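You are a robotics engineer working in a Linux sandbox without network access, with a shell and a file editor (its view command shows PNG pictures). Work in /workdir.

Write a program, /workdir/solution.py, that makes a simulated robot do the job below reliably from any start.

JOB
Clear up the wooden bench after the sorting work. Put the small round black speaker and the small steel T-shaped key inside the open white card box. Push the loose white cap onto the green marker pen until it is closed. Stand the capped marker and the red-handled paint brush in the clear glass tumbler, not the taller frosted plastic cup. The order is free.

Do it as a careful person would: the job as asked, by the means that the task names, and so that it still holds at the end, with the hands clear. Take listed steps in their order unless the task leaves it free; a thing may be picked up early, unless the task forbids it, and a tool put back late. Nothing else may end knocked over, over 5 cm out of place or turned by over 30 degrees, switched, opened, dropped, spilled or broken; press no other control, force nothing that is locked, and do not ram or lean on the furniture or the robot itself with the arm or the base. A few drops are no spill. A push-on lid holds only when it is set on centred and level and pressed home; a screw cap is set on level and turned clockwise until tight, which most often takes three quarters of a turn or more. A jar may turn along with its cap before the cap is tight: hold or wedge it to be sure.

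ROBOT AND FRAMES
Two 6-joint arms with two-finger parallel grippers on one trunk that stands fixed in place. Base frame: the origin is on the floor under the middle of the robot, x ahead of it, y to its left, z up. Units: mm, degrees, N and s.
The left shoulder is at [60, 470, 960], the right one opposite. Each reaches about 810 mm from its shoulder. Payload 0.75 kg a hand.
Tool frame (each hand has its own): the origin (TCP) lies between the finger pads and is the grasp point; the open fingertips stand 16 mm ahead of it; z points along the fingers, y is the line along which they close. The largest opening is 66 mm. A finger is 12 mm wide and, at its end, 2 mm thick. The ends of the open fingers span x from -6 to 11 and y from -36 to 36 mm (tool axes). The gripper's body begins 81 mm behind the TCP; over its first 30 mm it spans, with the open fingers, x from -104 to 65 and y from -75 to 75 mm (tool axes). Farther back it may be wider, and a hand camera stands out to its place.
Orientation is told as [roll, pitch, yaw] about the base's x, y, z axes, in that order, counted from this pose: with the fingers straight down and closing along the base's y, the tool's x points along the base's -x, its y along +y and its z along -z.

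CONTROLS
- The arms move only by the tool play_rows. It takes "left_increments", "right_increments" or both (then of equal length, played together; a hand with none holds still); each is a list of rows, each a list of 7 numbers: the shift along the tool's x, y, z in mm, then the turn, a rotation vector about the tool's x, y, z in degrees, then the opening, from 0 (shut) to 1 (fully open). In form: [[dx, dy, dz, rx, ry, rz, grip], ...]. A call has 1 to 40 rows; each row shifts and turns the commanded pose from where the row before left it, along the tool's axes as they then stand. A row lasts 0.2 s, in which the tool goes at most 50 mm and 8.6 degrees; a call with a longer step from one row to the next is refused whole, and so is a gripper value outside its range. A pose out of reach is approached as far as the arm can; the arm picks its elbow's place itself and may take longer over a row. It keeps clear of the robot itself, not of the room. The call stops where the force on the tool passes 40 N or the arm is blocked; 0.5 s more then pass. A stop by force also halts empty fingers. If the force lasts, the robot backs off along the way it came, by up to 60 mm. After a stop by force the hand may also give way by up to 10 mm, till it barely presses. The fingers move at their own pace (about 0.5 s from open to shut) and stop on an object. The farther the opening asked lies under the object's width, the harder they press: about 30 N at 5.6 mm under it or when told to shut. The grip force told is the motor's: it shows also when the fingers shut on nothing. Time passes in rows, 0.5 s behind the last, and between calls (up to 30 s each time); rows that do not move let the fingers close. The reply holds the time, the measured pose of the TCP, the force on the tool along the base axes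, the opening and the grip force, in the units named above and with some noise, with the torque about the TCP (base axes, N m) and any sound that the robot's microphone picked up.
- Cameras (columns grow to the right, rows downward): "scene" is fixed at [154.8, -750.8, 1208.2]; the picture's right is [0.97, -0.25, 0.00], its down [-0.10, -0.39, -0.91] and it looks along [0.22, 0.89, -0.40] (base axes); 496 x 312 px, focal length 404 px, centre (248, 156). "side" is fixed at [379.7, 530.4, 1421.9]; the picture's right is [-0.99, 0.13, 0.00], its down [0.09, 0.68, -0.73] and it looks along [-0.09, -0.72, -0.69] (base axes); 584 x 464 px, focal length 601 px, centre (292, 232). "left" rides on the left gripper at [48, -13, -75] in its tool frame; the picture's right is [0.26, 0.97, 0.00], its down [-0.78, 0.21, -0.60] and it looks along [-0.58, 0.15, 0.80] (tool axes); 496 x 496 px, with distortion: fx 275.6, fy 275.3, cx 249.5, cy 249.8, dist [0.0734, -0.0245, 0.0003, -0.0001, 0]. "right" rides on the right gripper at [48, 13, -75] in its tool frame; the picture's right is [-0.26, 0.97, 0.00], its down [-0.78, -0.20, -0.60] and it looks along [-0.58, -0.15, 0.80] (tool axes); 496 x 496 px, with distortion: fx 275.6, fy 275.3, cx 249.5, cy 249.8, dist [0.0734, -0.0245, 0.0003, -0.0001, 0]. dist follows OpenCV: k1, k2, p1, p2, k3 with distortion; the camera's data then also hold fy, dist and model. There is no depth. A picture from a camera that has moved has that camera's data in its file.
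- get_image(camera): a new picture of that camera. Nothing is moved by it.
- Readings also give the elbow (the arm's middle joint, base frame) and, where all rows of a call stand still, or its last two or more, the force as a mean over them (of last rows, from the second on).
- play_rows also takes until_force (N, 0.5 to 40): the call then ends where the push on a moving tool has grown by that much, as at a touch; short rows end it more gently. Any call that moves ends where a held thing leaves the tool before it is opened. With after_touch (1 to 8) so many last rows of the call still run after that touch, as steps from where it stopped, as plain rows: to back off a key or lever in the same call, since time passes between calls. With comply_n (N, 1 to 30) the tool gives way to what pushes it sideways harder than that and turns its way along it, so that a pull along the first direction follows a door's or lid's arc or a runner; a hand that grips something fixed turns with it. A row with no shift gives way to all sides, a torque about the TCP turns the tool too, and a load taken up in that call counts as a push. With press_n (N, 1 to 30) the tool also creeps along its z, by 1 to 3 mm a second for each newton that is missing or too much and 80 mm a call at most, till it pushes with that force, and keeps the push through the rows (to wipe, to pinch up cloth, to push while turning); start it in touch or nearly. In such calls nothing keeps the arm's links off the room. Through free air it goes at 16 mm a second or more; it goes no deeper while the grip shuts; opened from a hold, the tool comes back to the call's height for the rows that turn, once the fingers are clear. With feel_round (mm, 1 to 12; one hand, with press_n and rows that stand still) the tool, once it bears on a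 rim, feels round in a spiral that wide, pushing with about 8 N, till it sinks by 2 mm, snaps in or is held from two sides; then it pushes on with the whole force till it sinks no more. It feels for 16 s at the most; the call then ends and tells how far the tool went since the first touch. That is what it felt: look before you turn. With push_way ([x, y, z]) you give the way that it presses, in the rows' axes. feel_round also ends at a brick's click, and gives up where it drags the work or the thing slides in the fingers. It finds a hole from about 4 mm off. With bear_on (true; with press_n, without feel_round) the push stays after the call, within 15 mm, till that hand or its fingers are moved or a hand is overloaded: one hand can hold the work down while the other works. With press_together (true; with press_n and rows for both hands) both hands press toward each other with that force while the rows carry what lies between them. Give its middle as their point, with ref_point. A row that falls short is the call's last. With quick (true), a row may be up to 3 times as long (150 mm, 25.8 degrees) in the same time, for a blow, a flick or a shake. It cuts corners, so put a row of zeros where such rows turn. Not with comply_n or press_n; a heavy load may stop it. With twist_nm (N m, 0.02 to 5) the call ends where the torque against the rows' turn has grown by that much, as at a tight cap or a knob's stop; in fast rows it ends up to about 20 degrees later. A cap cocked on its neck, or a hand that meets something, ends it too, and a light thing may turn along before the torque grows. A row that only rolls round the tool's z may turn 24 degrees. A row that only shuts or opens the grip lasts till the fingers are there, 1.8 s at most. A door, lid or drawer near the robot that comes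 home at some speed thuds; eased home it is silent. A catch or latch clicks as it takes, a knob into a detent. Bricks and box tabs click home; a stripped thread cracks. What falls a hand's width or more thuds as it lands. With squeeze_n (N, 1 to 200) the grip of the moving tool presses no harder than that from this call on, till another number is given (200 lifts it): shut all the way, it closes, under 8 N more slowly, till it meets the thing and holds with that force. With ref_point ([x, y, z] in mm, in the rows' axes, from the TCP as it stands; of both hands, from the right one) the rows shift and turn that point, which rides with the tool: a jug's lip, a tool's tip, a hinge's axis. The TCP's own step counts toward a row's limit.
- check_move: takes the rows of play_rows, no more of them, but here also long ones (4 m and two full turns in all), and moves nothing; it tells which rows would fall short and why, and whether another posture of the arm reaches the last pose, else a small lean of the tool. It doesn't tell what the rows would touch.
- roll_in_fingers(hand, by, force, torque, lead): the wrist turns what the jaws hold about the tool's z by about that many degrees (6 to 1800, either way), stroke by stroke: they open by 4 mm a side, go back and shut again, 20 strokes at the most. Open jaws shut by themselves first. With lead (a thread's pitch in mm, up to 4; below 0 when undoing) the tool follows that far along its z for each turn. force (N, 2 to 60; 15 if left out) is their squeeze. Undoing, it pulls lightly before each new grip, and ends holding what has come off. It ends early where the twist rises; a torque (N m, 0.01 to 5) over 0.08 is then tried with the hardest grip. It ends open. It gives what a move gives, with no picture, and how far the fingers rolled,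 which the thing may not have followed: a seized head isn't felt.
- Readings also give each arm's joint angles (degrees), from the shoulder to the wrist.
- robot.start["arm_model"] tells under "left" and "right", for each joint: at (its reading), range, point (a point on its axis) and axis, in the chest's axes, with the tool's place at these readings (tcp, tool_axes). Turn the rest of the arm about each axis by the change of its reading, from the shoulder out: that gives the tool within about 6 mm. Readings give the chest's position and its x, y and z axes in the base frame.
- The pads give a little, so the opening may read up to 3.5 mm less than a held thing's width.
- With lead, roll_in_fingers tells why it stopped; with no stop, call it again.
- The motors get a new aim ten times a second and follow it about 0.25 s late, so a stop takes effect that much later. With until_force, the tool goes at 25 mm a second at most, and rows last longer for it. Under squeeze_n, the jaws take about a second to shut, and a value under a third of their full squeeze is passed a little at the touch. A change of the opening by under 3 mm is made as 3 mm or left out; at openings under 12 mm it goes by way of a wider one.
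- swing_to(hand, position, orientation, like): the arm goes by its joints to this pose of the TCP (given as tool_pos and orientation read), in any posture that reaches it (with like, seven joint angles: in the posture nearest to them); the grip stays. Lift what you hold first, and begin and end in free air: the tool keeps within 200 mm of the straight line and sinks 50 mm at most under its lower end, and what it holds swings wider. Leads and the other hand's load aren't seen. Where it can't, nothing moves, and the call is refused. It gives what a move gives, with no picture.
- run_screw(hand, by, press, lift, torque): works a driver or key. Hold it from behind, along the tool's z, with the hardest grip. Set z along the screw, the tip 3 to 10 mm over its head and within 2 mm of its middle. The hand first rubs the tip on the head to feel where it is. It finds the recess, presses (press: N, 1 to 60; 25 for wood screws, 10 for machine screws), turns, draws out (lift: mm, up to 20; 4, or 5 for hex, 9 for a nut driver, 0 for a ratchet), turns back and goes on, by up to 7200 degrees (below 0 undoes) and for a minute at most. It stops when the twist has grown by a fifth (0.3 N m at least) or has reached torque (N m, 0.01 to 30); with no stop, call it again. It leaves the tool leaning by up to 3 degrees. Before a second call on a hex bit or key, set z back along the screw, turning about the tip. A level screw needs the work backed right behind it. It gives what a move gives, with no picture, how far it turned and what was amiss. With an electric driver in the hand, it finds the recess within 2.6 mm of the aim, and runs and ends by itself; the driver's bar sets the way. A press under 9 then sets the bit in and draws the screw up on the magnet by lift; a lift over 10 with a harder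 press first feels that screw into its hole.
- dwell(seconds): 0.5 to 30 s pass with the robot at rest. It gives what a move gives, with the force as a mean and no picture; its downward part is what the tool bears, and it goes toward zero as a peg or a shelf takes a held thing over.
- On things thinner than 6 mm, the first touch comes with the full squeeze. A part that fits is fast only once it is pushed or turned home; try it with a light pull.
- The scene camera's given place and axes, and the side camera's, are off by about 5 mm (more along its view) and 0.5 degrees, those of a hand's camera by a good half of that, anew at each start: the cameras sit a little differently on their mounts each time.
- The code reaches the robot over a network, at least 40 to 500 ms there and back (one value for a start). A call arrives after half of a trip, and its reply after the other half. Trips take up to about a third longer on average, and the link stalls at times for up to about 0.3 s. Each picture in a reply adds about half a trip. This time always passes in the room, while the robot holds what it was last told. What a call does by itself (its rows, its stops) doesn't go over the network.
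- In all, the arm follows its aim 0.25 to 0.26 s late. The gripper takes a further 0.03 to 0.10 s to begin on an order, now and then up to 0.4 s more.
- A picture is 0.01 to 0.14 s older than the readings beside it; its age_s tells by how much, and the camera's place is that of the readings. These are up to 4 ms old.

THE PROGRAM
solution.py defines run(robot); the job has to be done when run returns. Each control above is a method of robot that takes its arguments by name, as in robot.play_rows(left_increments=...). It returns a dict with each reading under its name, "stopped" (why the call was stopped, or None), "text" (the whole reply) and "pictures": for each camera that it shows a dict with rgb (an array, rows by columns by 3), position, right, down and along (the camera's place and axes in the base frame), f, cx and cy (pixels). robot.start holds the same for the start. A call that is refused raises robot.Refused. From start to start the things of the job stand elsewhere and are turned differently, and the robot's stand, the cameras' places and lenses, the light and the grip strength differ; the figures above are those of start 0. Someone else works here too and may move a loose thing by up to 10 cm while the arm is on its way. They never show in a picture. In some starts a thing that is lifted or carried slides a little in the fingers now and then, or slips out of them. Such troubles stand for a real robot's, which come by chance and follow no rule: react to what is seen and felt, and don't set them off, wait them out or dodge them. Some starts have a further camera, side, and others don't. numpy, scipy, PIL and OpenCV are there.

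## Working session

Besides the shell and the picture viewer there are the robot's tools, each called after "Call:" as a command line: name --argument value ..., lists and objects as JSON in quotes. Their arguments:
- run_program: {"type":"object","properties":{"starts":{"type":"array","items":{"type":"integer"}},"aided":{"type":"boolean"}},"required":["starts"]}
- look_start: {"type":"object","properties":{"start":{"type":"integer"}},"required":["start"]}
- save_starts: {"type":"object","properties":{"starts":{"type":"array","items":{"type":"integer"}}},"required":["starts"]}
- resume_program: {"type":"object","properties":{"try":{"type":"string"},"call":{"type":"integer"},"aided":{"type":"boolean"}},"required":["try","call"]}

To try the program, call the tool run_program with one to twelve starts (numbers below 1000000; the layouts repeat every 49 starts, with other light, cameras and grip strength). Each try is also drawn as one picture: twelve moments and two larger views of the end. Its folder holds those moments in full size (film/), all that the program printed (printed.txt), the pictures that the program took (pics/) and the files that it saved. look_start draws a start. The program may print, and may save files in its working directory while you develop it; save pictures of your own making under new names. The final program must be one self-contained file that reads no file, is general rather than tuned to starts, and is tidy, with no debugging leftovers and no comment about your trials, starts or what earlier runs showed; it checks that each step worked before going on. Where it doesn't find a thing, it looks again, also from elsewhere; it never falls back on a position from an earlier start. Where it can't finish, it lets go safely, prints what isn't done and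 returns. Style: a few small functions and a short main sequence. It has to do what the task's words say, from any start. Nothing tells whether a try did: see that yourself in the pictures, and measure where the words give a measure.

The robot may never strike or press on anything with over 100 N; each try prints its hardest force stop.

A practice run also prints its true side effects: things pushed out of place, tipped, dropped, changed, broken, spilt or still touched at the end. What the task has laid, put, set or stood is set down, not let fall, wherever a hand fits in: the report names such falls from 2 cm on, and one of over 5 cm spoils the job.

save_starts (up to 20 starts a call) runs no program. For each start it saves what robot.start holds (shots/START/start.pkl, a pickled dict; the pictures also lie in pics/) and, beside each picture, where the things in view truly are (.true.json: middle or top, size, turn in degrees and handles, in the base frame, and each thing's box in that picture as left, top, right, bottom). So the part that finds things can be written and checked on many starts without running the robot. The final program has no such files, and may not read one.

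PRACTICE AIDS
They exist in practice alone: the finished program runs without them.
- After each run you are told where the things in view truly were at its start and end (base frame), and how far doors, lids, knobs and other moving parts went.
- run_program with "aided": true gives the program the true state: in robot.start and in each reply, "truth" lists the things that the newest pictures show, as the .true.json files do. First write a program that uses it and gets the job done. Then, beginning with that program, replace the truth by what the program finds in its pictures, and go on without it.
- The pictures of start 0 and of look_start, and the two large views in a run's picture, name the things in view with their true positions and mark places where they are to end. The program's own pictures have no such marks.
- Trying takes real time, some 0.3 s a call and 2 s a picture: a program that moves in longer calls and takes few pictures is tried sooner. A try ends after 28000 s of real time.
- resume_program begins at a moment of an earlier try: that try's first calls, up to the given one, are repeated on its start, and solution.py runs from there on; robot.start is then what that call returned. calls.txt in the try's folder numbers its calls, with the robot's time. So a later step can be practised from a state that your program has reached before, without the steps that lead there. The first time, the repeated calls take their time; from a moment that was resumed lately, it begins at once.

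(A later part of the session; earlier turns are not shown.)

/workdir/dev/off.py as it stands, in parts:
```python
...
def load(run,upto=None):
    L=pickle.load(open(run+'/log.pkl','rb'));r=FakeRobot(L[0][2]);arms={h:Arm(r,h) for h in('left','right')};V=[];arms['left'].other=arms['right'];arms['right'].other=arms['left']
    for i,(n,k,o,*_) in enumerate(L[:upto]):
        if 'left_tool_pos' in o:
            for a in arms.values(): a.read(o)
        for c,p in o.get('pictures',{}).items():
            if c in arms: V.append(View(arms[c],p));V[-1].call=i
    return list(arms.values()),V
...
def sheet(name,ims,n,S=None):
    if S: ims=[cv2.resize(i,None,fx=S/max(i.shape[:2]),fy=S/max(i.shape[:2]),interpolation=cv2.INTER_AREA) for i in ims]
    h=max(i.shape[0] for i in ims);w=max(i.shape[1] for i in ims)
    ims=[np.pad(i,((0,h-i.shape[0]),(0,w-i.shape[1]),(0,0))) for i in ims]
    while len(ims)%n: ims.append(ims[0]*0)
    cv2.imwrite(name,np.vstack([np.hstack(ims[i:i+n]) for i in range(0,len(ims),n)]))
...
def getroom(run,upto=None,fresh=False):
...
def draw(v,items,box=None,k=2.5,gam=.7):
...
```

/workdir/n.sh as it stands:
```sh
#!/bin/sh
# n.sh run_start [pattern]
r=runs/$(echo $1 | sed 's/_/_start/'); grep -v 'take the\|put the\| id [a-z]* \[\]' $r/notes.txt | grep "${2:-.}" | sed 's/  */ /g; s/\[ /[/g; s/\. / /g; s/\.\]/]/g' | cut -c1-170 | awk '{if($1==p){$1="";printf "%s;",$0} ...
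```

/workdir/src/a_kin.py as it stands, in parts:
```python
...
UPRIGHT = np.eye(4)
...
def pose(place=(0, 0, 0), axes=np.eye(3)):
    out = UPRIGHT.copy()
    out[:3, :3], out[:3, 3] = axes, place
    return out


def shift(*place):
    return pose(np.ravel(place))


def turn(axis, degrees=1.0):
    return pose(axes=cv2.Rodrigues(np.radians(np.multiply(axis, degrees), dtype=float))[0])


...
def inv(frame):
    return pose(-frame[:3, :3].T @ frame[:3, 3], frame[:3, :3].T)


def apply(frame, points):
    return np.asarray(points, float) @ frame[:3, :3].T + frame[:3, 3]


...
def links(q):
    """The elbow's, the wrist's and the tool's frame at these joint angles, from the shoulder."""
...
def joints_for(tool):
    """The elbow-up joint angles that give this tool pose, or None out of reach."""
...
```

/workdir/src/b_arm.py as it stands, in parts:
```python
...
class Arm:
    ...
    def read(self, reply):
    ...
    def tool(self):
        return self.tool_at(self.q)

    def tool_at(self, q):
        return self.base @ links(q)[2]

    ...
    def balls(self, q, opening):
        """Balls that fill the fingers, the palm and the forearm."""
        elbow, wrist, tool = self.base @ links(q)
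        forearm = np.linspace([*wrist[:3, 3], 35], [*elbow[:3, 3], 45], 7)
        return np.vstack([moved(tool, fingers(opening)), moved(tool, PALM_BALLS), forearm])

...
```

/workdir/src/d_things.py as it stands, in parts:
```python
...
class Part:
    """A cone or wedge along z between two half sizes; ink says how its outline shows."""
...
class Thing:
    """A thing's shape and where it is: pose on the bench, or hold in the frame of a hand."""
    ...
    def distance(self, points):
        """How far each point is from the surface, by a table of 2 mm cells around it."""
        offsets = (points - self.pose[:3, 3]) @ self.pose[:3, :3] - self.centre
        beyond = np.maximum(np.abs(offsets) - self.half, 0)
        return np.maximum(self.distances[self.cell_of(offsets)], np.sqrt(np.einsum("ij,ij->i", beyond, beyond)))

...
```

View /workdir/v/p.png

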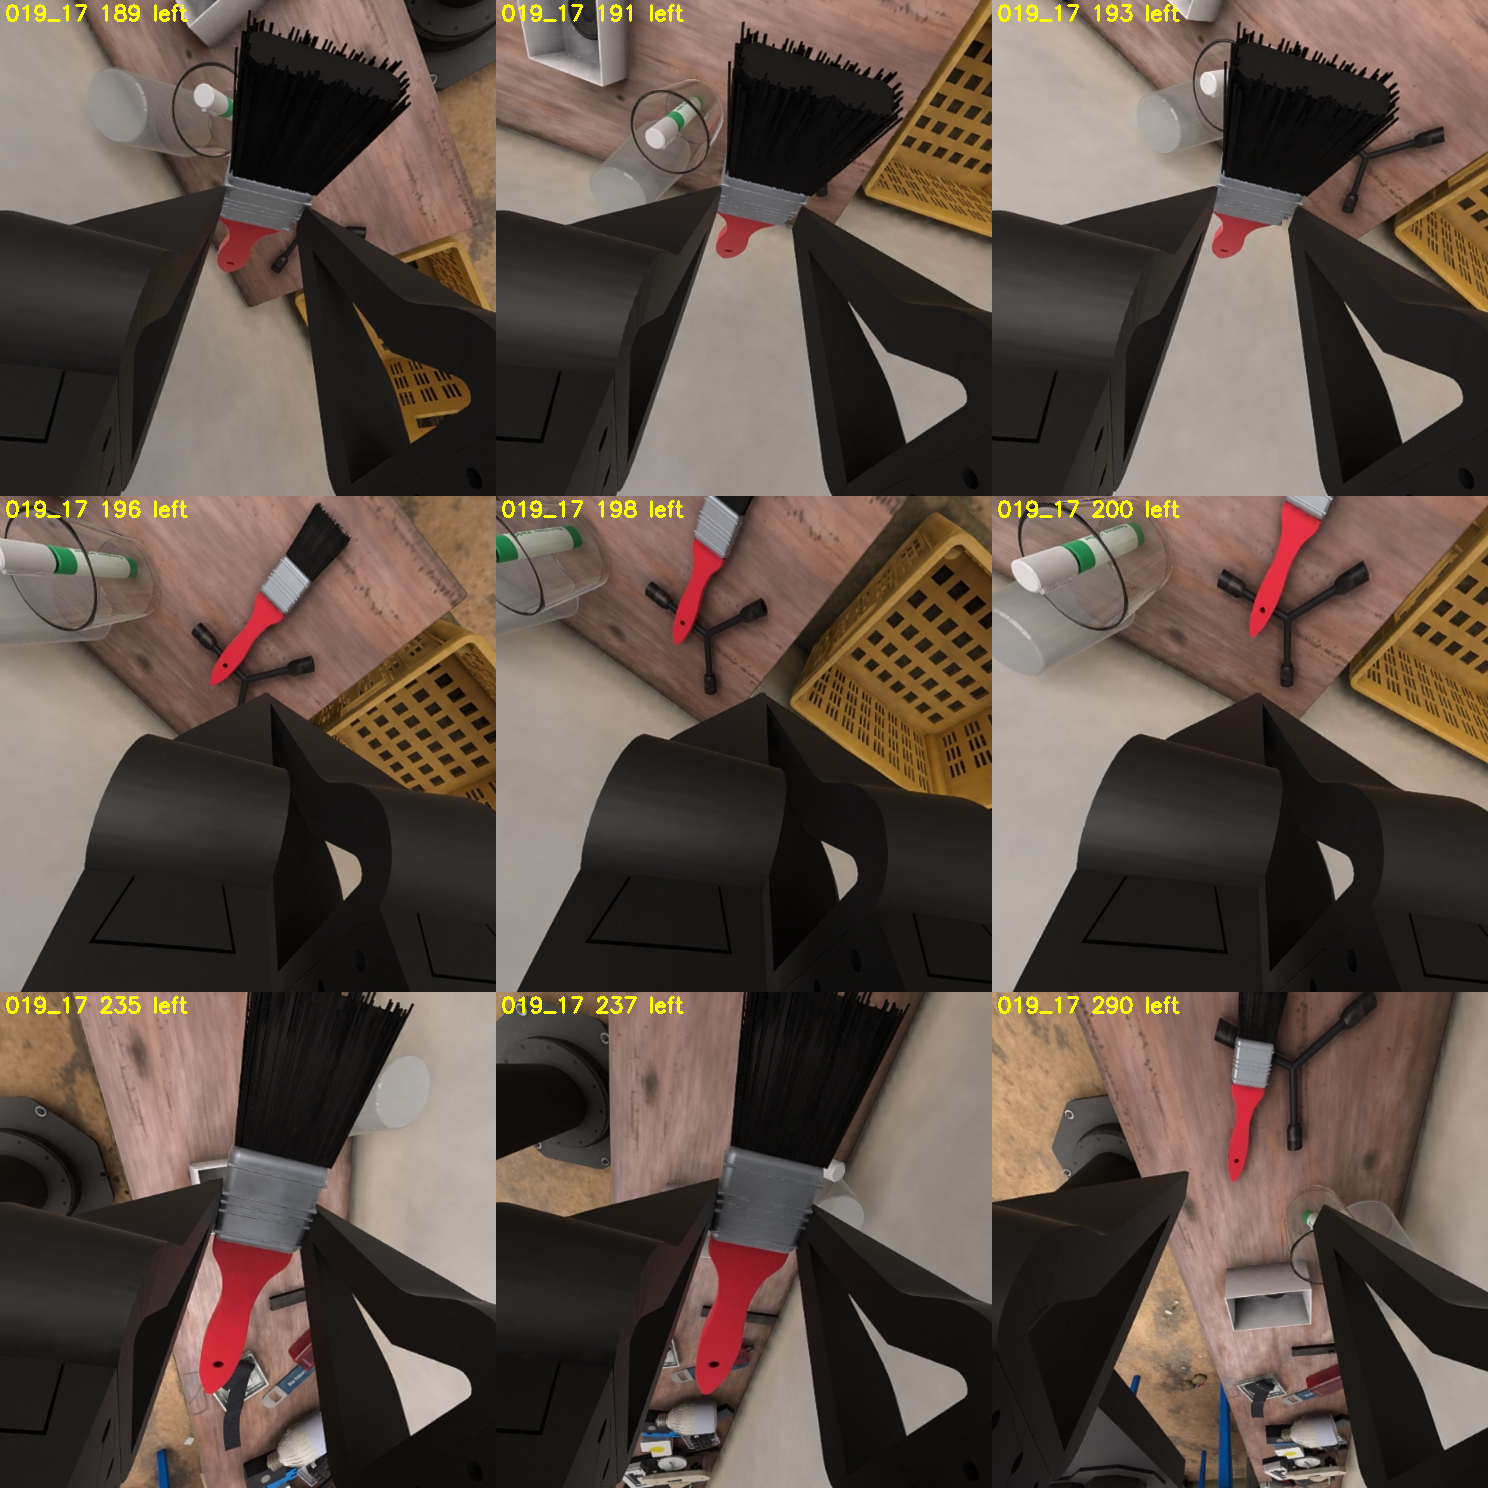

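```bash
cd /workdir && cat > dev/t_path.py <<'E'
exec(open('dev/off.py').read())
def note(*a): pass
run=sys.argv[1];a,b=map(int,sys.argv[2:4])
room=getroom(run);L=pickle.load(open(run+'/log.pkl','rb'));T=pickle.load(open(run+'/things.pkl','rb'))
for t in room.things: t.pose=T[t.name][0]
zone=Thing("z",[Part(None,0,140,9)],[UPRIGHT]);zone.pose=room['tumbler'].pose@shift(-13,3,0)
for i in range(a,b+1):
    n,k,o=L[i]
    if n!='play_rows': continue
    j=i-1
    while 'left_tool_pos' not in L[j][2]: j-=1
    for arm in room.arms:
        if arm.name+'_increments' not in k: continue
        arm.read(L[j][2]);cur=links(arm.read_q)[2];m={}
        for r in k[arm.name+'_increments']:
            cur=cur@shift(r[:3])@turn(r[3:6]);q=joints_for(cur)+arm.errors[:6];B=arm.balls(q,r[6]*66)
            for t in [room[x] for x in('tumbler','cup','box')]+[zone]:
                m[t.name]=min(m.get(t.name,1e9),(t.distance(B[:,:3])-B[:,3]).min())
        print(i,arm.name,{k:round(v) for k,v in m.items()})
if len(sys.argv)>4:
    ims=[draw(v,[(room['tumbler'],room['tumbler'].pose,(0,255,0))],box=250,k=1.3) for v in room.survey if v.call in map(int,sys.argv[4].split(','))]
    sheet('v/p.png',ims,3)
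E
export OMP_NUM_THREADS=1; python dev/t_path.py runs/019_start17 205 224 187,206,214,216,218,220,222,224,233
```

```text
205 left {'tumbler': 74, 'cup': 144, 'box': 161, 'z': 98}
207 left {'tumbler': 52, 'cup': 109, 'box': 136, 'z': 72}
208 left {'tumbler': 49, 'cup': 108, 'box': 134, 'z': 74}
209 left {'tumbler': 49, 'cup': 108, 'box': 135, 'z': 74}
210 left {'tumbler': 48, 'cup': 105, 'box': 132, 'z': 72}
211 left {'tumbler': 47, 'cup': 105, 'box': 132, 'z': 72}
212 left {'tumbler': 49, 'cup': 108, 'box': 135, 'z': 73}
213 left {'tumbler': 79, 'cup': 130, 'box': 158, 'z': 79}
215 left {'tumbler': 170, 'cup': 217, 'box': 258, 'z': 174}
217 left {'tumbler': 151, 'cup': 186, 'box': 254, 'z': 153}
219 left {'tumbler': 148, 'cup': 173, 'box': 246, 'z': 139}
221 left {'tumbler': 152, 'cup': 182, 'box': 248, 'z': 144}
223 left {'tumbler': 72, 'cup': 149, 'box': 156, 'z': 96}
```

View /workdir/v/p.png

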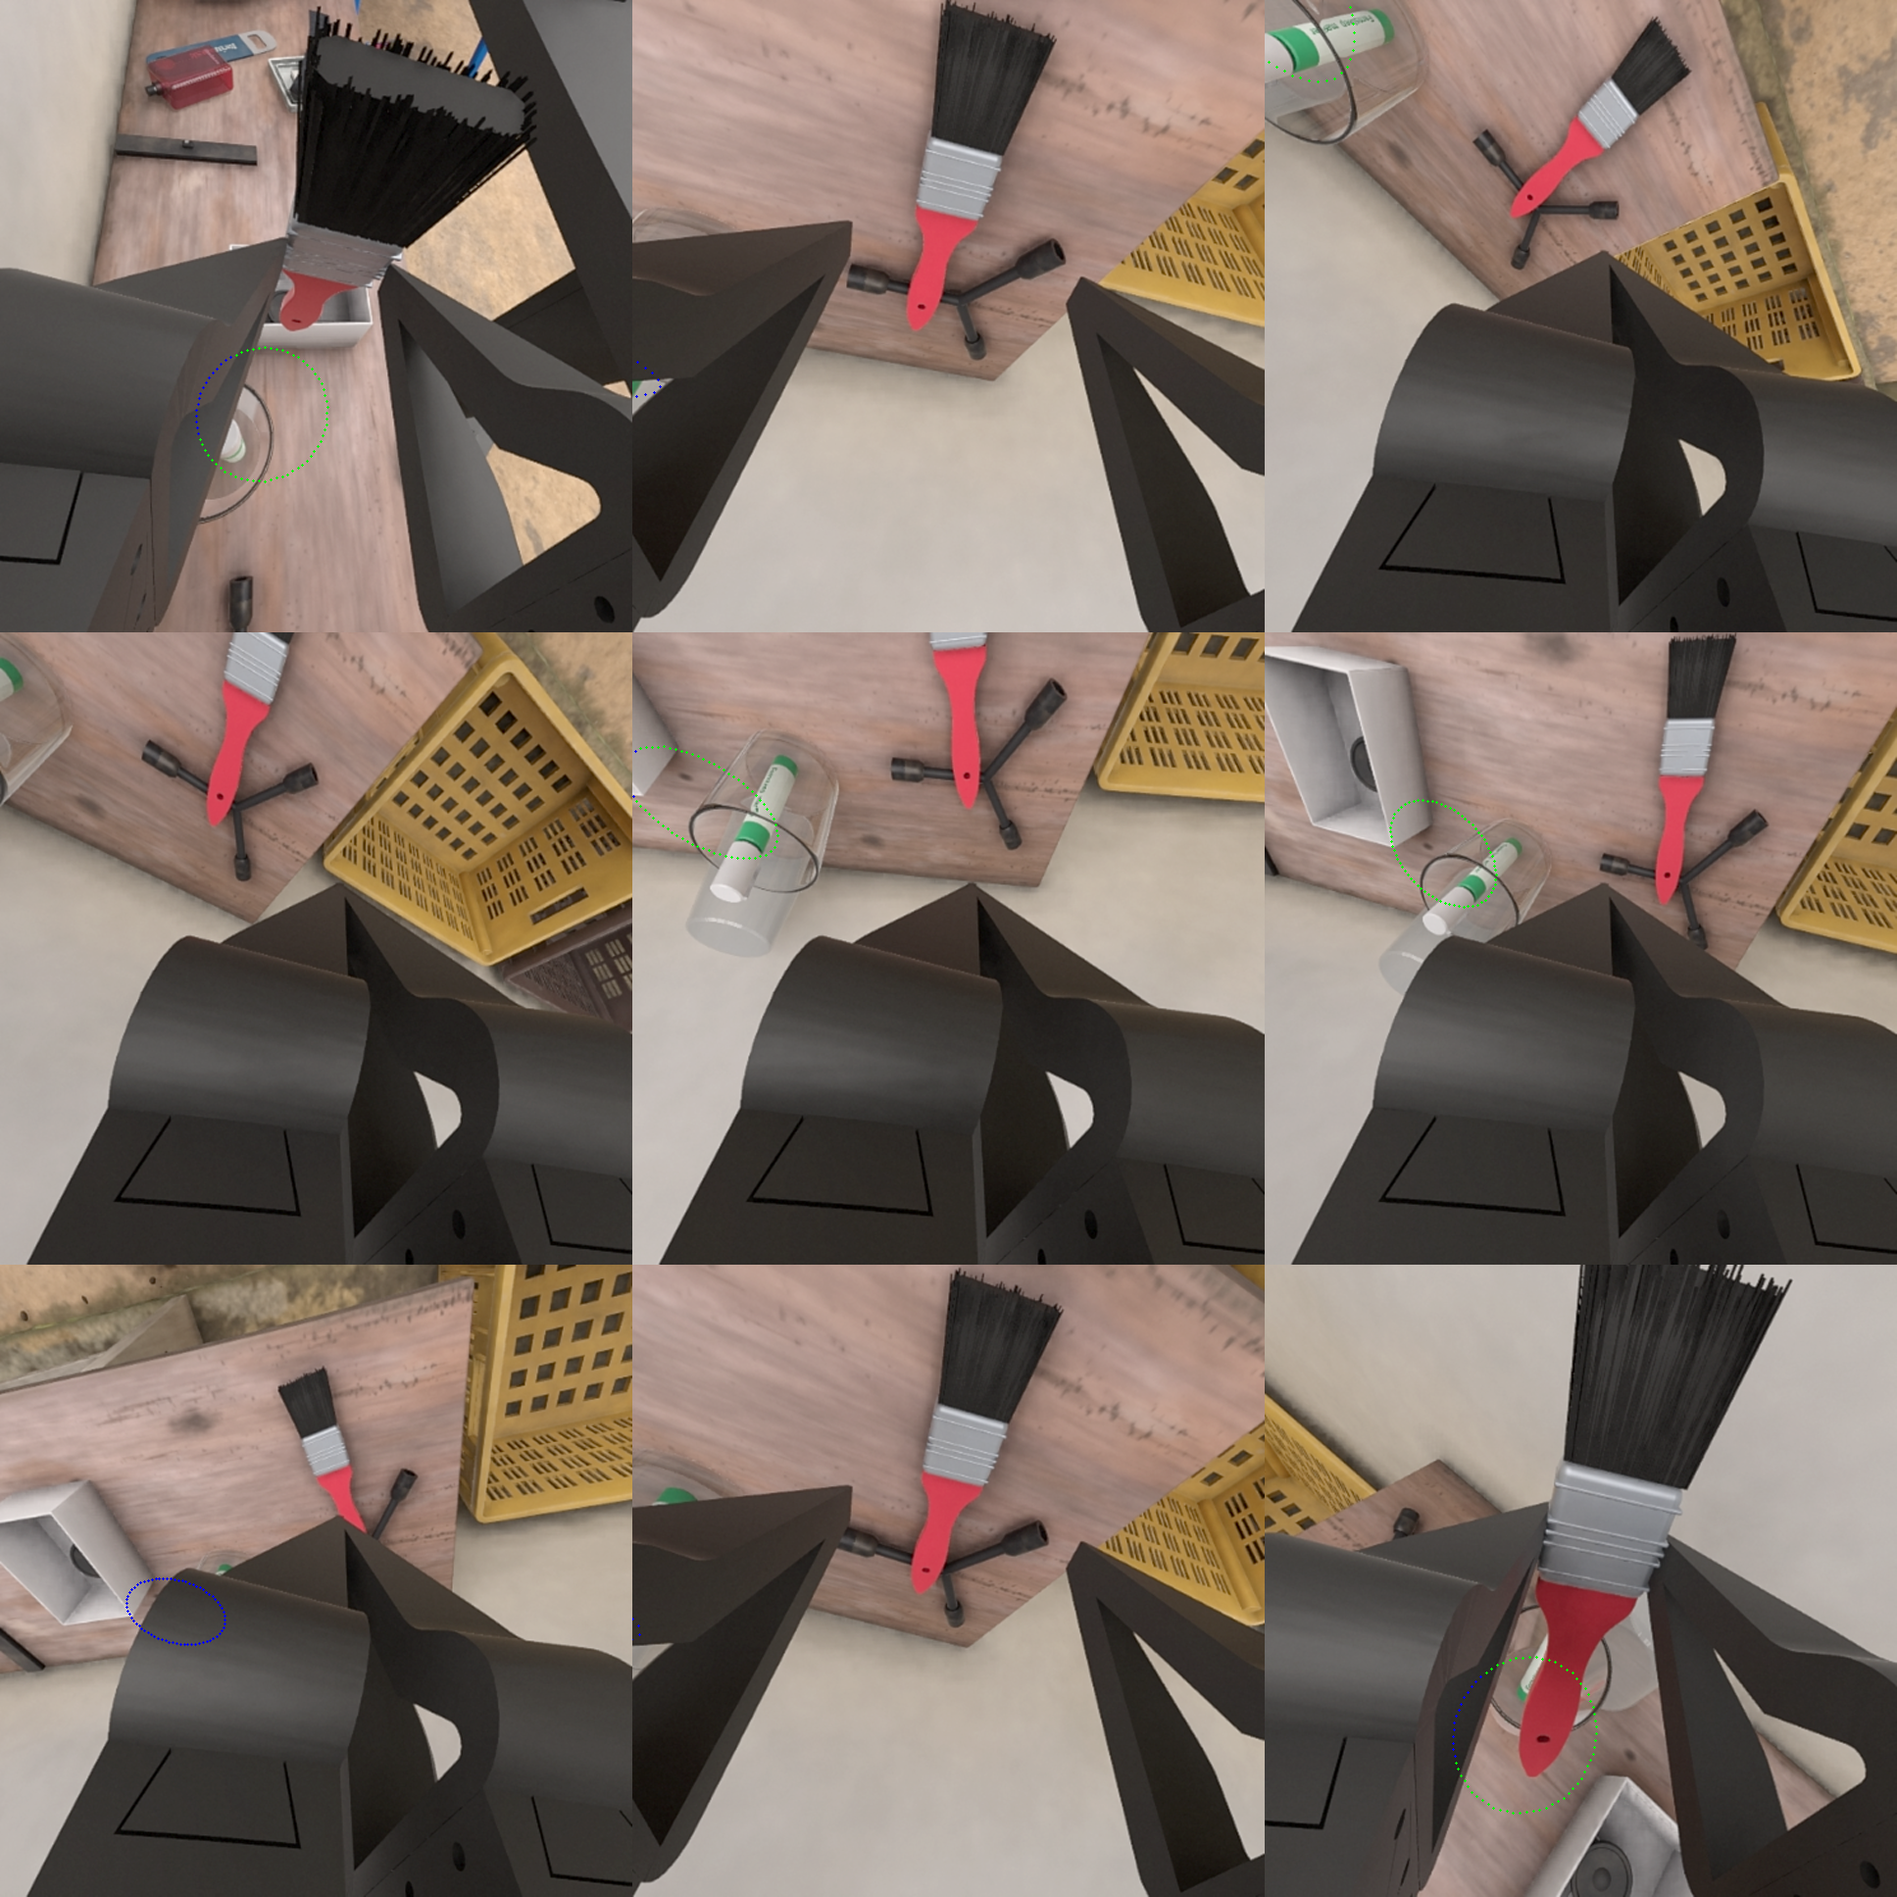

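```bash
cd /workdir && cat > dev/t_path2.py <<'E'
exec(open('dev/off.py').read())
def note(*a): pass
run=sys.argv[1];name=sys.argv[2];hand=sys.argv[3];a,b=map(int,sys.argv[4:6])
room=getroom(run);L=pickle.load(open(run+'/log.pkl','rb'));T=pickle.load(open(run+'/things.pkl','rb'))
for t in room.things: t.pose=T[t.name][0]
arm=room.arms[hand=='right'];arm.read(L[a][2]);th=room[name];hold=inv(arm.tool)@th.pose
print(th.pose.round(2),room['tumbler'].pose[:3,3],arm.tool.round(2))
for i in range(a+1,b+1):
    n,k,o=L[i]
    if n!='play_rows': continue
    j=i-1
    while 'left_tool_pos' not in L[j][2]: j-=1
    arm.read(L[j][2]);cur=links(arm.read_q)[2];m=[]
    for r in k[arm.name+'_increments']:
        cur=cur@shift(r[:3])@turn(r[3:6]);q=joints_for(cur)+arm.errors[:6];B=arm.balls(q,r[6]*66);P=apply(arm.tool_at(q)@hold,th.points)
        m.append(('%d/%d/%d'%(room['tumbler'].distance(P).min(),(room['tumbler'].distance(B[:,:3])-B[:,3]).min(),P[:,2].min())))
    print(i,*m)
E
export OMP_NUM_THREADS=1; python dev/t_path2.py runs/019_start17 brush left 182 186;  python dev/t_path2.py runs/019_start13 brush left 177 178; python dev/t_path2.py runs/019_start15 brush left $(grep "width 29" runs/019_start15/notes.txt | cut -d' ' -f1) $(( $(grep "width 29" runs/019_start15/notes.txt | cut -d' ' -f1) + 4 )); for s in 13 14 15 16 17 19; do ./n.sh 019_$s load; done
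```

```text
[[ -0.94   0.    -0.34  87.6 ]
 [ -0.34  -0.     0.94 172.14]
 [  0.     1.     0.     6.5 ]
 [  0.     0.     0.     1.  ]] [162.09 131.41   0.  ] [[ -0.32   0.94   0.11  76.33]
 [  0.89   0.34  -0.31 199.24]
 [ -0.33  -0.    -0.94  18.56]
 [  0.     0.     0.     1.  ]]
183 12/41/11 12/47/17 11/49/26 11/50/36 10/52/46 10/53/55 10/54/61 10/54/63 10/54/63
185 12/52/51 15/51/38 13/51/39 10/51/39 8/51/40 4/51/41 0/48/42 0/47/44 0/46/45 0/45/47 0/43/49 0/42/51 0/41/52 0/39/53 0/34/54 0/30/54 0/27/55 0/23/56 0/19/56 0/16/56 0/15/56 0/18/57 0/23/57 0/29/58 0/35/60 0/42/61 0/49/63 0/56/66 0/63/69 4/70/72 7/76/76 11/82/79 15/88/83 20/93/87 23/98/91 26/102/94 29/106/97 30/107/100 30/107/102 29/108/103
186 36/119/116 36/119/116 36/119/116
[[ -0.94   0.    -0.34  86.89]
 [ -0.34  -0.     0.94 169.49]
 [  0.     1.     0.     6.5 ]
 [  0.     0.     0.     1.  ]] [161.26 129.43   0.  ] [[ -0.31   0.94   0.12  78.05]
 [  0.89   0.33  -0.32 196.79]
 [ -0.34   0.01  -0.94  18.59]
 [  0.     0.     0.     1.  ]]
178 16/39/9 16/45/15 14/49/23 14/50/34 14/51/44 14/53/52 13/54/58 12/55/60 12/55/60
[[ -0.94   0.    -0.34  87.59]
 [ -0.34  -0.     0.94 186.6 ]
 [  0.     1.     0.     6.5 ]
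 [  0.     0.     0.     1.  ]] [161.9  146.62   0.  ] [[ -0.31   0.94   0.13  74.55]
 [  0.87   0.34  -0.36 218.46]
 [ -0.39  -0.    -0.92  18.52]
 [  0.     0.     0.     1.  ]]
198 14/43/9 15/48/14 14/50/23 14/50/33 12/52/43 13/54/52 12/55/57 12/55/59 12/55/59
200 13/53/52 16/54/55 22/53/58 28/48/63 33/43/68 30/39/73 28/38/77 27/37/81 29/38/84 31/39/86 32/40/88 32/41/88 34/41/89 35/41/91 39/43/93 44/47/97 50/53/102 57/63/108 64/76/115 68/90/123 73/105/133 77/122/144 81/138/154 87/153/165 92/166/174 97/176/181 101/182/186 102/184/188 71/157/159 50/141/142 33/125/125 27/118/117 51/142/143 72/161/164 96/181/186 105/189/195 89/174/178 77/167/167 60/156/152 44/144/136
201 42/144/134 38/132/124 33/124/119 29/121/117 29/121/117
 |76 load key 0.85 [1.3 3.7] 2; |78 load key 0.91 [1.9 1.3] 2; |95 load speaker 0.95 [2.2 4.1] 2; |97 load speaker 0.97 [0.8 0.7] 2; |117 load cap 0.97 [0.9 2 ] 2; |126 load marker 0.97 [2 1.8] 2; |131 load marker 0.91 [0.8 0.9] 2; load cap 0.98 [0.3 0.2] 2; |134 load marker 0.91 [1.5 0.2] 2; load cap 0.95 [1.5 1.6] 2; |159 load capped marker 0.93 [1.8 0.7] 2; |204 load brush 0.89 [0.2 1.2] 2; |206 load brush 0.93 [0.4 0.3] 2;
 |77 load key 0.9 [1.4 1.3] 2; |79 load key 0.86 [0.6 2.7] 2; |99 load speaker 0.96 [2.5 3.5] 2; |102 load speaker 0.96 [2.3 0.3] 2; |122 load cap 0.95 [0.5 0.8] 2; |136 load marker 0.96 [1.3 1.4] 2; |140 load marker 0.65 [0.8 1.1] 30; load cap 0.94 [0.9 0.7] 2; |143 load marker 0.73 [0.2 0.4] 30; load cap 0.93 [2.3 1 ] 2; |164 load capped marker 0.94 [1.5 1.3] 2; |188 load brush 0.93 [0.7 0.5] 2; |191 load brush 0.98 [0.5 0.3] 2;
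 |93 load key 0.66 [1.9 7.5] 30; |95 load key 0.6 [4.2 5.8] 30; |115 load speaker 0.92 [1.9 3.8] 2; |117 load speaker 0.95 [2.2 1.5] 2; |135 load cap 0.99 [1.6 0.8] 2; |144 load marker 0.99 [1.3 1.2] 2; |148 load marker 0.86 [1.4 1.8] 2; load cap 0.96 [0.5 0.9] 2; |151 load marker 0.89 [0.9 0.6] 2; load cap 0.95 [2 2.5] 2; |173 load capped marker 0.95 [1.4 1.3] 2; |199 load brush 0.85 [0.8 0.9] 2; |202 load brush 0.81 [0.7 0.3] 2;
 |77 load key 0.91 [1.4 3.8] 2; |80 load key 0.76 [3.4 8 ] 13; |97 load speaker 0.95 [1.5 2.6] 2; |100 load speaker 0.95 [3.3 0.6] 2; |118 load cap 0.96 [0.7 2 ] 2; |128 load marker 0.99 [1.6 1.3] 2; |133 load marker 0.94 [0.8 0.8] 2; load cap 0.99 [1.3 1.2] 2; |136 load marker 0.94 [1.4 0.3] 2; load cap 0.93 [0.2 0.3] 2; |155 load capped marker 0.97 [1.8 1.4] 2; |176 load brush 0.91 [1.2 0.6] 2; |179 load brush 0.91 [0.7 0.3] 2;
 |77 load key 0.64 [2.8 0.8] 30; |79 load key 0.62 [1.3 8.5] 30; |102 load speaker 0.92 [1.8 2.9] 2; |104 load speaker 0.91 [2.6 1.1] 2; |122 load cap 0.84 [1.8 0.9] 2; |131 load marker 0.97 [1.5 0.4] 2; |135 load marker 0.88 [2 0.8] 2; load cap 0.9 [0.6 1.5] 2; |138 load marker 0.87 [1.1 0.3] 2; load cap 0.87 [1.1 0.8] 2; |159 load capped marker 0.85 [0.6 1.1] 2; |184 load brush 0.66 [11.6 3.7] 30; |230 load brush 0.89 [4.2 3.2] 2; |419 load brush 0.55 [6.4 1.5] 30; |421 load brush 0.69 [11.1 9.3] 30; |423 load brush 0.78 [1.3 0.9] 9;
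 |77 load key 0.86 [2.4 3.5] 2; |79 load key 0.83 [0.7 0.6] 2; |96 load speaker 0.92 [1.2 3.6] 2; |98 load speaker 0.97 [1.8 0.6] 2; |116 load cap 0.8 [0.6 1.8] 2; |127 load marker 0.91 [0.8 1.2] 2; |131 load marker 0.71 [1.7 1 ] 30; load cap 0.96 [1.6 2.1] 2; |134 load marker 0.77 [0.9 0.7] 3; load cap 0.93 [1.9 3.9] 2; |157 load capped marker 0.91 [1.7 2.4] 2; |177 load brush 0.83 [1.3 0.5] 2; |179 load brush 0.81 [0.9 0.7] 2;
```

```bash
cd /workdir && for s in 13 14 15 16 17 19; do ./n.sh 019_$s 'enter\|press\|across\|inside\|bring'; done; for s in 13 14 15 16 19; do ./n.sh 019_$s ' put \['; done; grep -h "put the speaker" runs/019_start*/notes.txt
```

```text
 |87 inside key 0.58 [-11 8 -2] 86; |106 inside speaker 0.51 [56 9 -0] 18; |108 inside speaker 0.57 [25 7 3] 19; |126 bring the hands together [93 37 132 133 31 42 -21] 12.9; |131 across 0.77 1.5; across 1.0 0.3; |134 across 0.55 1.4; across 0.96 0.5; |148 enter [-19, -18, -17, -13, -14, -14, -11, -11, -11, -8, -3, -3, 1, 1, 4] [-0.8 -0.3]; |152 press snap 10.0/13.3/11/8/ 12.5/13.5/13/10/ 15.0/13.7/15/12/ 17.5/14.4/16/15/snap [0.4 -0.2 14.4] 32.9 15.5 17.6; |171 inside capped marker 0.69 [-1 6 17] 25; |182 inside brush 0.12 [-23 20 12] 89; |184 inside brush 0.11 [-3 -58 2] 78; |186 inside brush 0.16 [-14 14 5] 73; |218 inside brush 0.69 [7 -2 14] 28;
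 |88 inside key 0.67 [28 3 -5] 79; |111 inside speaker 0.79 [32 9 6] 7; |136 bring the hands together [91 -28 114 92 60 23 -51] 9.1; |140 across 0.74 0.0; across 0.95 2.3; |143 across 0.59 0.7; across 0.89 2.3; |153 enter [-15, -15, -13, -9, -9, -5, -1, 0, 0, 0, 6] [-0.7 -1.4]; |157 press snap 10.0/12.3/13/8/ 12.5/12.5/16/9/ 15.0/12.6/18/13/ 17.5/13.6/19/15/snap [-1 -1 13.6] 32.7 15.6 15.6; |176 inside capped marker 0.93 [-12 -2 12] 12; |203 inside brush 0.49 [-7 -20 20] 37;
 |106 inside key 0.56 [-12 14 -1] 84; |126 inside speaker 0.66 [41 13 2] 13; |144 bring the hands together [8 -9 136 83 64 26 -82] 12.4; |148 across 0.68 1.0; across 1.0 1.9; |151 across 0.77 0.5; across 0.98 2.2; |162 enter [-19, -18, -14, -10, -11, -7, -2, -2, -2, 1, 1, 7] [0.1 -0.1]; |167 press snap 10.0/12.1/14/8/ 12.5/12.2/15/11/ 15.0/12.4/16/14/ 17.5/12.4/22/17/ 20.0/14.0/25/19/snap [-0.1 -0.1 14 ] 31.8 15.6 15.6; |186 inside capped marker 0.95 [-10 8 12] 12; |215 inside brush 0.48 [-15 -1 22] 36;
 |89 inside key 0.64 [-9 -1 -5] 82; |109 inside speaker 0.88 [40 -16 3] 8; |128 bring the hands together [79 2 133 88 66 38 76] 9.7; |133 across 0.68 1.6; across 0.0 0.0; |136 across 0.54 0.9; across 0.91 1.3; |145 enter [-14, -14, -14, -11, -10, -10, -6, -2, 2, 7] [0.5 0.9]; |148 press snap 10.0/13.5/21/7/ 12.5/13.9/26/11/ 15.0/14.9/18/13/snap [-0.2 0.4 14.9] 33.2 15.6 15.6; |167 inside capped marker 0.9 [0 13 12] 13; |191 inside brush 0.44 [8 13 20] 25;
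 |90 inside key 0.74 [-1 15 -5] 81; |114 inside speaker 0.98 [8 8 5] 13; |131 bring the hands together [82 -24 131 94 78 16 -144] 10.9; |135 across 0.75 1.0; across 1.0 1.0; |138 across 0.72 0.3; across 1.0 1.2; |150 enter [-17, -16, -16, -14, -13, -9, -6, -3, -3, 0, 1, 4, 9] [-0.6 1.1]; |153 press snap 10.0/11.8/21/9/ 12.5/12.0/22/15/ 15.0/12.8/26/15/snap [-0.7 -0.2 12.8] 27.6 15.6 17.6; |171 inside capped marker 0.93 [-13 3 13] 0; |435 inside brush 0.34 [9 0 16] 14; |437 inside brush 0.71 [1 -9 14] 29;
 |88 inside key 0.73 [-5 -19 3] 84; |107 inside speaker 0.58 [21 -2 -3] 6; |127 bring the hands together [84 43 121 87 60 30 -36] 8.1; |131 across 0.76 2.0; across 0.95 0.2; |134 across 0.7 1.2; across 0.8 1.0; |146 enter [-17, -16, -15, -12, -11, -7, -3, -3, -2, 1, 1, 1, 5] [-0.5 -0.4]; |151 press snap 10.0/12.0/17/12/ 12.5/12.1/21/15/ 15.0/12.2/21/13/ 17.5/12.5/29/17/ 20.0/13.1/33/17/snap [-0.3 0.3 13.1] 32.8 15.6 16.0; |169 inside capped marker 0.87 [4 11 12] 13; |192 inside brush 0.47 [17 4 18] 35;
 |80 put [0.7 -0.5 2.8]; |81 put [0.4 -1.9 -3.4]; |82 put [-0.9 -0 2.6]; |99 put [0.2 -0.3 2.9]; |100 put [-0.8 -1.7 -2.7]; |101 put [1.6 0.7 1.8]; |161 put [0.4 1.1 2.4]; |162 put [0.6 0.1 1 ]; |163 put [-0.9 -0.9 0.3]; |208 put [0.2 -0.5 0.8]; |209 put [0.3 0.3 -1.1]; |210 put [0.5 -0.3 0.8];
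 |81 put [-1.3 0.6 -1 ]; |82 put [-1.4 -1.3 -2.1]; |83 put [1.6 1 0.2]; |104 put [1.3 -0.1 3 ]; |105 put [0.8 -0.5 0.5]; |106 put [0.3 0.3 -1 ]; |166 put [0.8 -0.4 1.5]; |167 put [-0.6 -0.9 -0.1]; |168 put [0.9 0.4 -1 ]; |193 put [0.3 0.2 1.2]; |194 put [2 2.3 0.8]; |195 put [-0.3 -0.6 -0.2];
 |97 put [0.5 -0.1 -0 ]; |98 put [0.1 -1.3 -1.8]; |99 put [0.5 -0.3 1.4]; |119 put [2.8 0.3 5 ]; |120 put [-1 -0.5 -1.7]; |121 put [-0.2 2.1 0.1]; |175 put [0.4 0.2 3.1]; |176 put [0.5 0.4 -1 ]; |177 put [-0.9 0.3 1.2]; |204 put [0.5 -1.6 1.9]; |205 put [0.2 1.5 0.3]; |206 put [0.7 -1.1 0.3];
 |82 put [0.4 -1.3 -0.5]; |83 put [1.1 1.1 1.2]; |84 put [-0.1 -0.3 0.9]; |102 put [-0.2 -1.5 0.4]; |103 put [-0.3 0 -1.7]; |104 put [-0.1 0.4 -0.3]; |157 put [-2.1 -1.2 3.2]; |158 put [0.9 1.3 1.5]; |159 put [-0 -0.5 -1.7]; |181 put [0.3 0.1 0.9]; |182 put [-1 -0.5 -1.1]; |183 put [0.7 -0.8 2.9];
 |81 put [0.9 0.5 4.2]; |82 put [-1.4 -1.5 -1.1]; |83 put [0.7 -0.3 -2 ]; |100 put [-0.2 0.5 0 ]; |101 put [0.8 0.2 0.7]; |102 put [-1.1 -2.2 -2.1]; |159 put [1.2 -0.4 3.6]; |160 put [0.9 0.2 0.1]; |161 put [-0.7 -0.6 0.7]; |181 put [0.4 -0.2 -0.1]; |182 put [-0.9 -0.9 -0.5]; |183 put [-0.2 0.9 0.9];
87 put the speaker in the box [ 29.  -0.  -1. 270.  13. -35.] 54.2
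87 put the speaker in the box [ 31.  -1.  -2.  91.  10. -34.] 57.1
87 put the speaker in the box [ 36.  -8.   9. 287. -40. -22.] 79.3
87 put the speaker in the box [ 36.  -9.  11. 285. -37. -20.] 91.3
95 put the speaker in the box [ 34.  -2.  -0. 272.  12. -32.] 66.0
88 put the speaker in the box [  6.  -0.  -0.  89.  27. -23.] 19.9
88 put the speaker in the box [ 15.  -0.  -1. 262.  20. -22.] 22.5
88 put the speaker in the box [ 36. -11.   3. 303. -36. -29.] 90.6
88 put the speaker in the box [ 36. -10.   8. 284. -36. -22.] 84.3
99 put the speaker in the box [  8.   0.  -0.  87.  23. -24.] 14.9
106 put the speaker in the box [ 32.  -4.  -4.  75.  28. -24.] 61.1
106 put the speaker in the box [ 32.  -0.  -5.  68.  27. -29.] 62.3
115 put the speaker in the box [ 27.  -0.  -3.  75.  36. -30.] 64.4
89 put the speaker in the box [ 27.  -0.   1.  85.  -7. -33.] 44.9
89 put the speaker in the box [ 23.   0.  -0.  86. -10. -34.] 43.1
97 put the speaker in the box [ 20.  -0.  -2. 269. -21. -35.] 44.9
90 put the speaker in the box [ 10.  -1.   1.  84.  20. -12.] 13.1
102 put the speaker in the box [ 13.   0.  -1.  83.  22. -11.] 18.2
88 put the speaker in the box [ 12.  -0.   0.  97. -25. -16.] 22.6
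88 put the speaker in the box [ 15.  -2.   1. 277. -23. -11.] 19.4
88 put the speaker in the box [ 33.   8.   1.  55. -28.  31.] 84.9
96 put the speaker in the box [ 16.  -0.   1. 280. -23. -15.] 21.4
```

```bash
cd /workdir && cat dev/t_plan.py; cat sub.py; cat tab.py | head -30; ls dev
```

```text
exec(open('dev/off.py').read())
from tab import truth
NAMES=dict(marker='green marker',cap='marker cap',tumbler='glass tumbler',cup='frosted plastic cup',brush='narrow red paint brush',speaker='small black speaker',key='small steel t key',box='white card insert')
def fake(s):
    T=truth(s);room=Room(FakeRobot(pickle.load(open(f'shots/{s}/start.pkl','rb'))));m=T['green marker']
    F=shift(m['centre'][0],m['centre'][1],734)@turn(Z,m['yaw'])@shift(-7,0,0);F=F@shift(0,(inv(F))[1,3],0);room.wall=306
    for a in room.arms: a.stand=inv(F);a.set_errors(a.errors);a.read_q=a.solve(a.stand@shift(290,np.sign(a.shoulder[1])*380,1060)@FINGERS_DOWN)
    for th in room.things:
        t=T.get(NAMES.get(th.name))
        if t: th.pose=inv(F)@shift(*t['centre'][:2],734)@turn(Z,t['yaw']+dict(marker=180,brush=BY,key=90).get(th.name,0))@th.rests[0]
    return room
BY=90
out=[]
def note(*w): out.append(' '.join(map(str,w[1:])))
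if __name__=='__main__':
  for s in map(int,sys.argv[1:]):
    room=fake(s);t0=time.time();o='%d'%s
    for n,v in (('key','box'),('speaker','box'),('capped marker','tumbler'),('brush','tumbler')):
        if n[0] not in os.environ.get('W','kscb') or (n[0]!='c' and room[n].pose is None) or room[v].pose is None: continue
        th,ve=room[n],room[v];out.clear()
        try:
            if n[0]=='c':
                ca,ma=by_reach(room,ve);cap=room['cap']
                for a,t in ((ca,cap),(ma,room['marker'])):
                    val=plan_grip(room,a,t)[0];t.hold=inv(grip_pose(t,*val))@t.pose;t.pose=None;a.load=t
                rel=shift(NECK_END-SEAT_DEPTH*Z)@inv(cap.hold)
                plan_meeting(room,ma,ca,rel,cap.hold@shift(0,0,55)@inv(cap.hold))
                th.hold=inv(rel);ma.load=None;ca.load=th;arm=ca
                val,c=plan_put(room,ca,ve);g=''
            else:
                arm,val=plan_errand(room,th,ve);g='%d/%d/%d'%(val[0],val[1]>180,val[2]) if n[0]=='b' else ''
                arm.load=th;th.hold=inv(grip_pose(th,*val))@th.pose;val,c=plan_put(room,arm,ve)
            tool,sp=put_pose(th,ve,*val);at=tool@th.hold
            o+=' | %s %s %s c%d d%d m%.0f'%(n[0],arm.name[0],g,c,apply(at,th.centre)[2]-th.half.min()-2 if v=='box' else val[0],sp)
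            th.last_pose=at;th.pose=settled(th,ve,1);arm.load=None
            if n[0]=='c':
                a=RANDOM.uniform(0,360);t=RANDOM.uniform(15,33);at=turn(Z,a)@turn(Y,t)
                th.pose=ve.pose@turn(Z,a)@shift(28-77*np.tan(np.radians(t)),0,18)@turn(Y,t)@shift(0,0,53.5)
        except Trouble as e:
            o+=' | %s FAIL %s'%(n,e)
            for a in room.arms: a.load=None
    print(o,round(time.time()-t0),flush=True)
def sub(f,*pairs):
    s=open(f).read()
    for a,b in pairs:
        assert a in s,(f,a);s=s.replace(a,b)
    open(f,'w').write(s)
import json,glob,sys,pickle,os,numpy as np
def truth(s):
    T={}
    for f in glob.glob(f'shots/{s}/pics/*.true.json'):
        for t in json.load(open(f))['things']:
            if 'top' not in t: T[t['name']]=t
    return T
if __name__=='__main__':
  for s in sorted(int(x) for x in os.listdir('shots')):
    T=truth(s)
    d=pickle.load(open(f'shots/{s}/start.pkl','rb'))
    o='%3d '%s
    for n,k in [('green marker','M'),('marker cap','C'),('glass tumbler','G'),('frosted plastic cup','F'),('narrow red paint brush','B'),('small black speaker','S'),('small steel t key','K'),('white card insert','X')]:
        t=T.get(n)
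        o+=' %s(%4d,%4d,%4d)'%(k,*t['centre'][:2],t['yaw']) if t else ' %s(     ----     )'%k
    print(o, T['green marker']['foot_top_z'][0], len(d['pictures']))
an1.py
an2.py
an3.py
an4.py
an5.py
an6.py
an7.py
ba.py
dims.py
err1.py
exp2.py
exp3.py
exp4.py
exp5.py
exp6.py
exp7.py
exp8.py
explib.py
fit.py
fit2.py
fl.py
joint.py
kin.py
logger.py
meas.py
meas2.py
meas3.py
meas4.py
multi.py
off.py
pics.py
probe.py
res.py
sfm.py
t_box.py
t_brush.py
t_cal.py
t_find.py
t_hold.py
t_joint.py
t_key.py
t_path.py
t_path2.py
t_plan.py
tab.py
```

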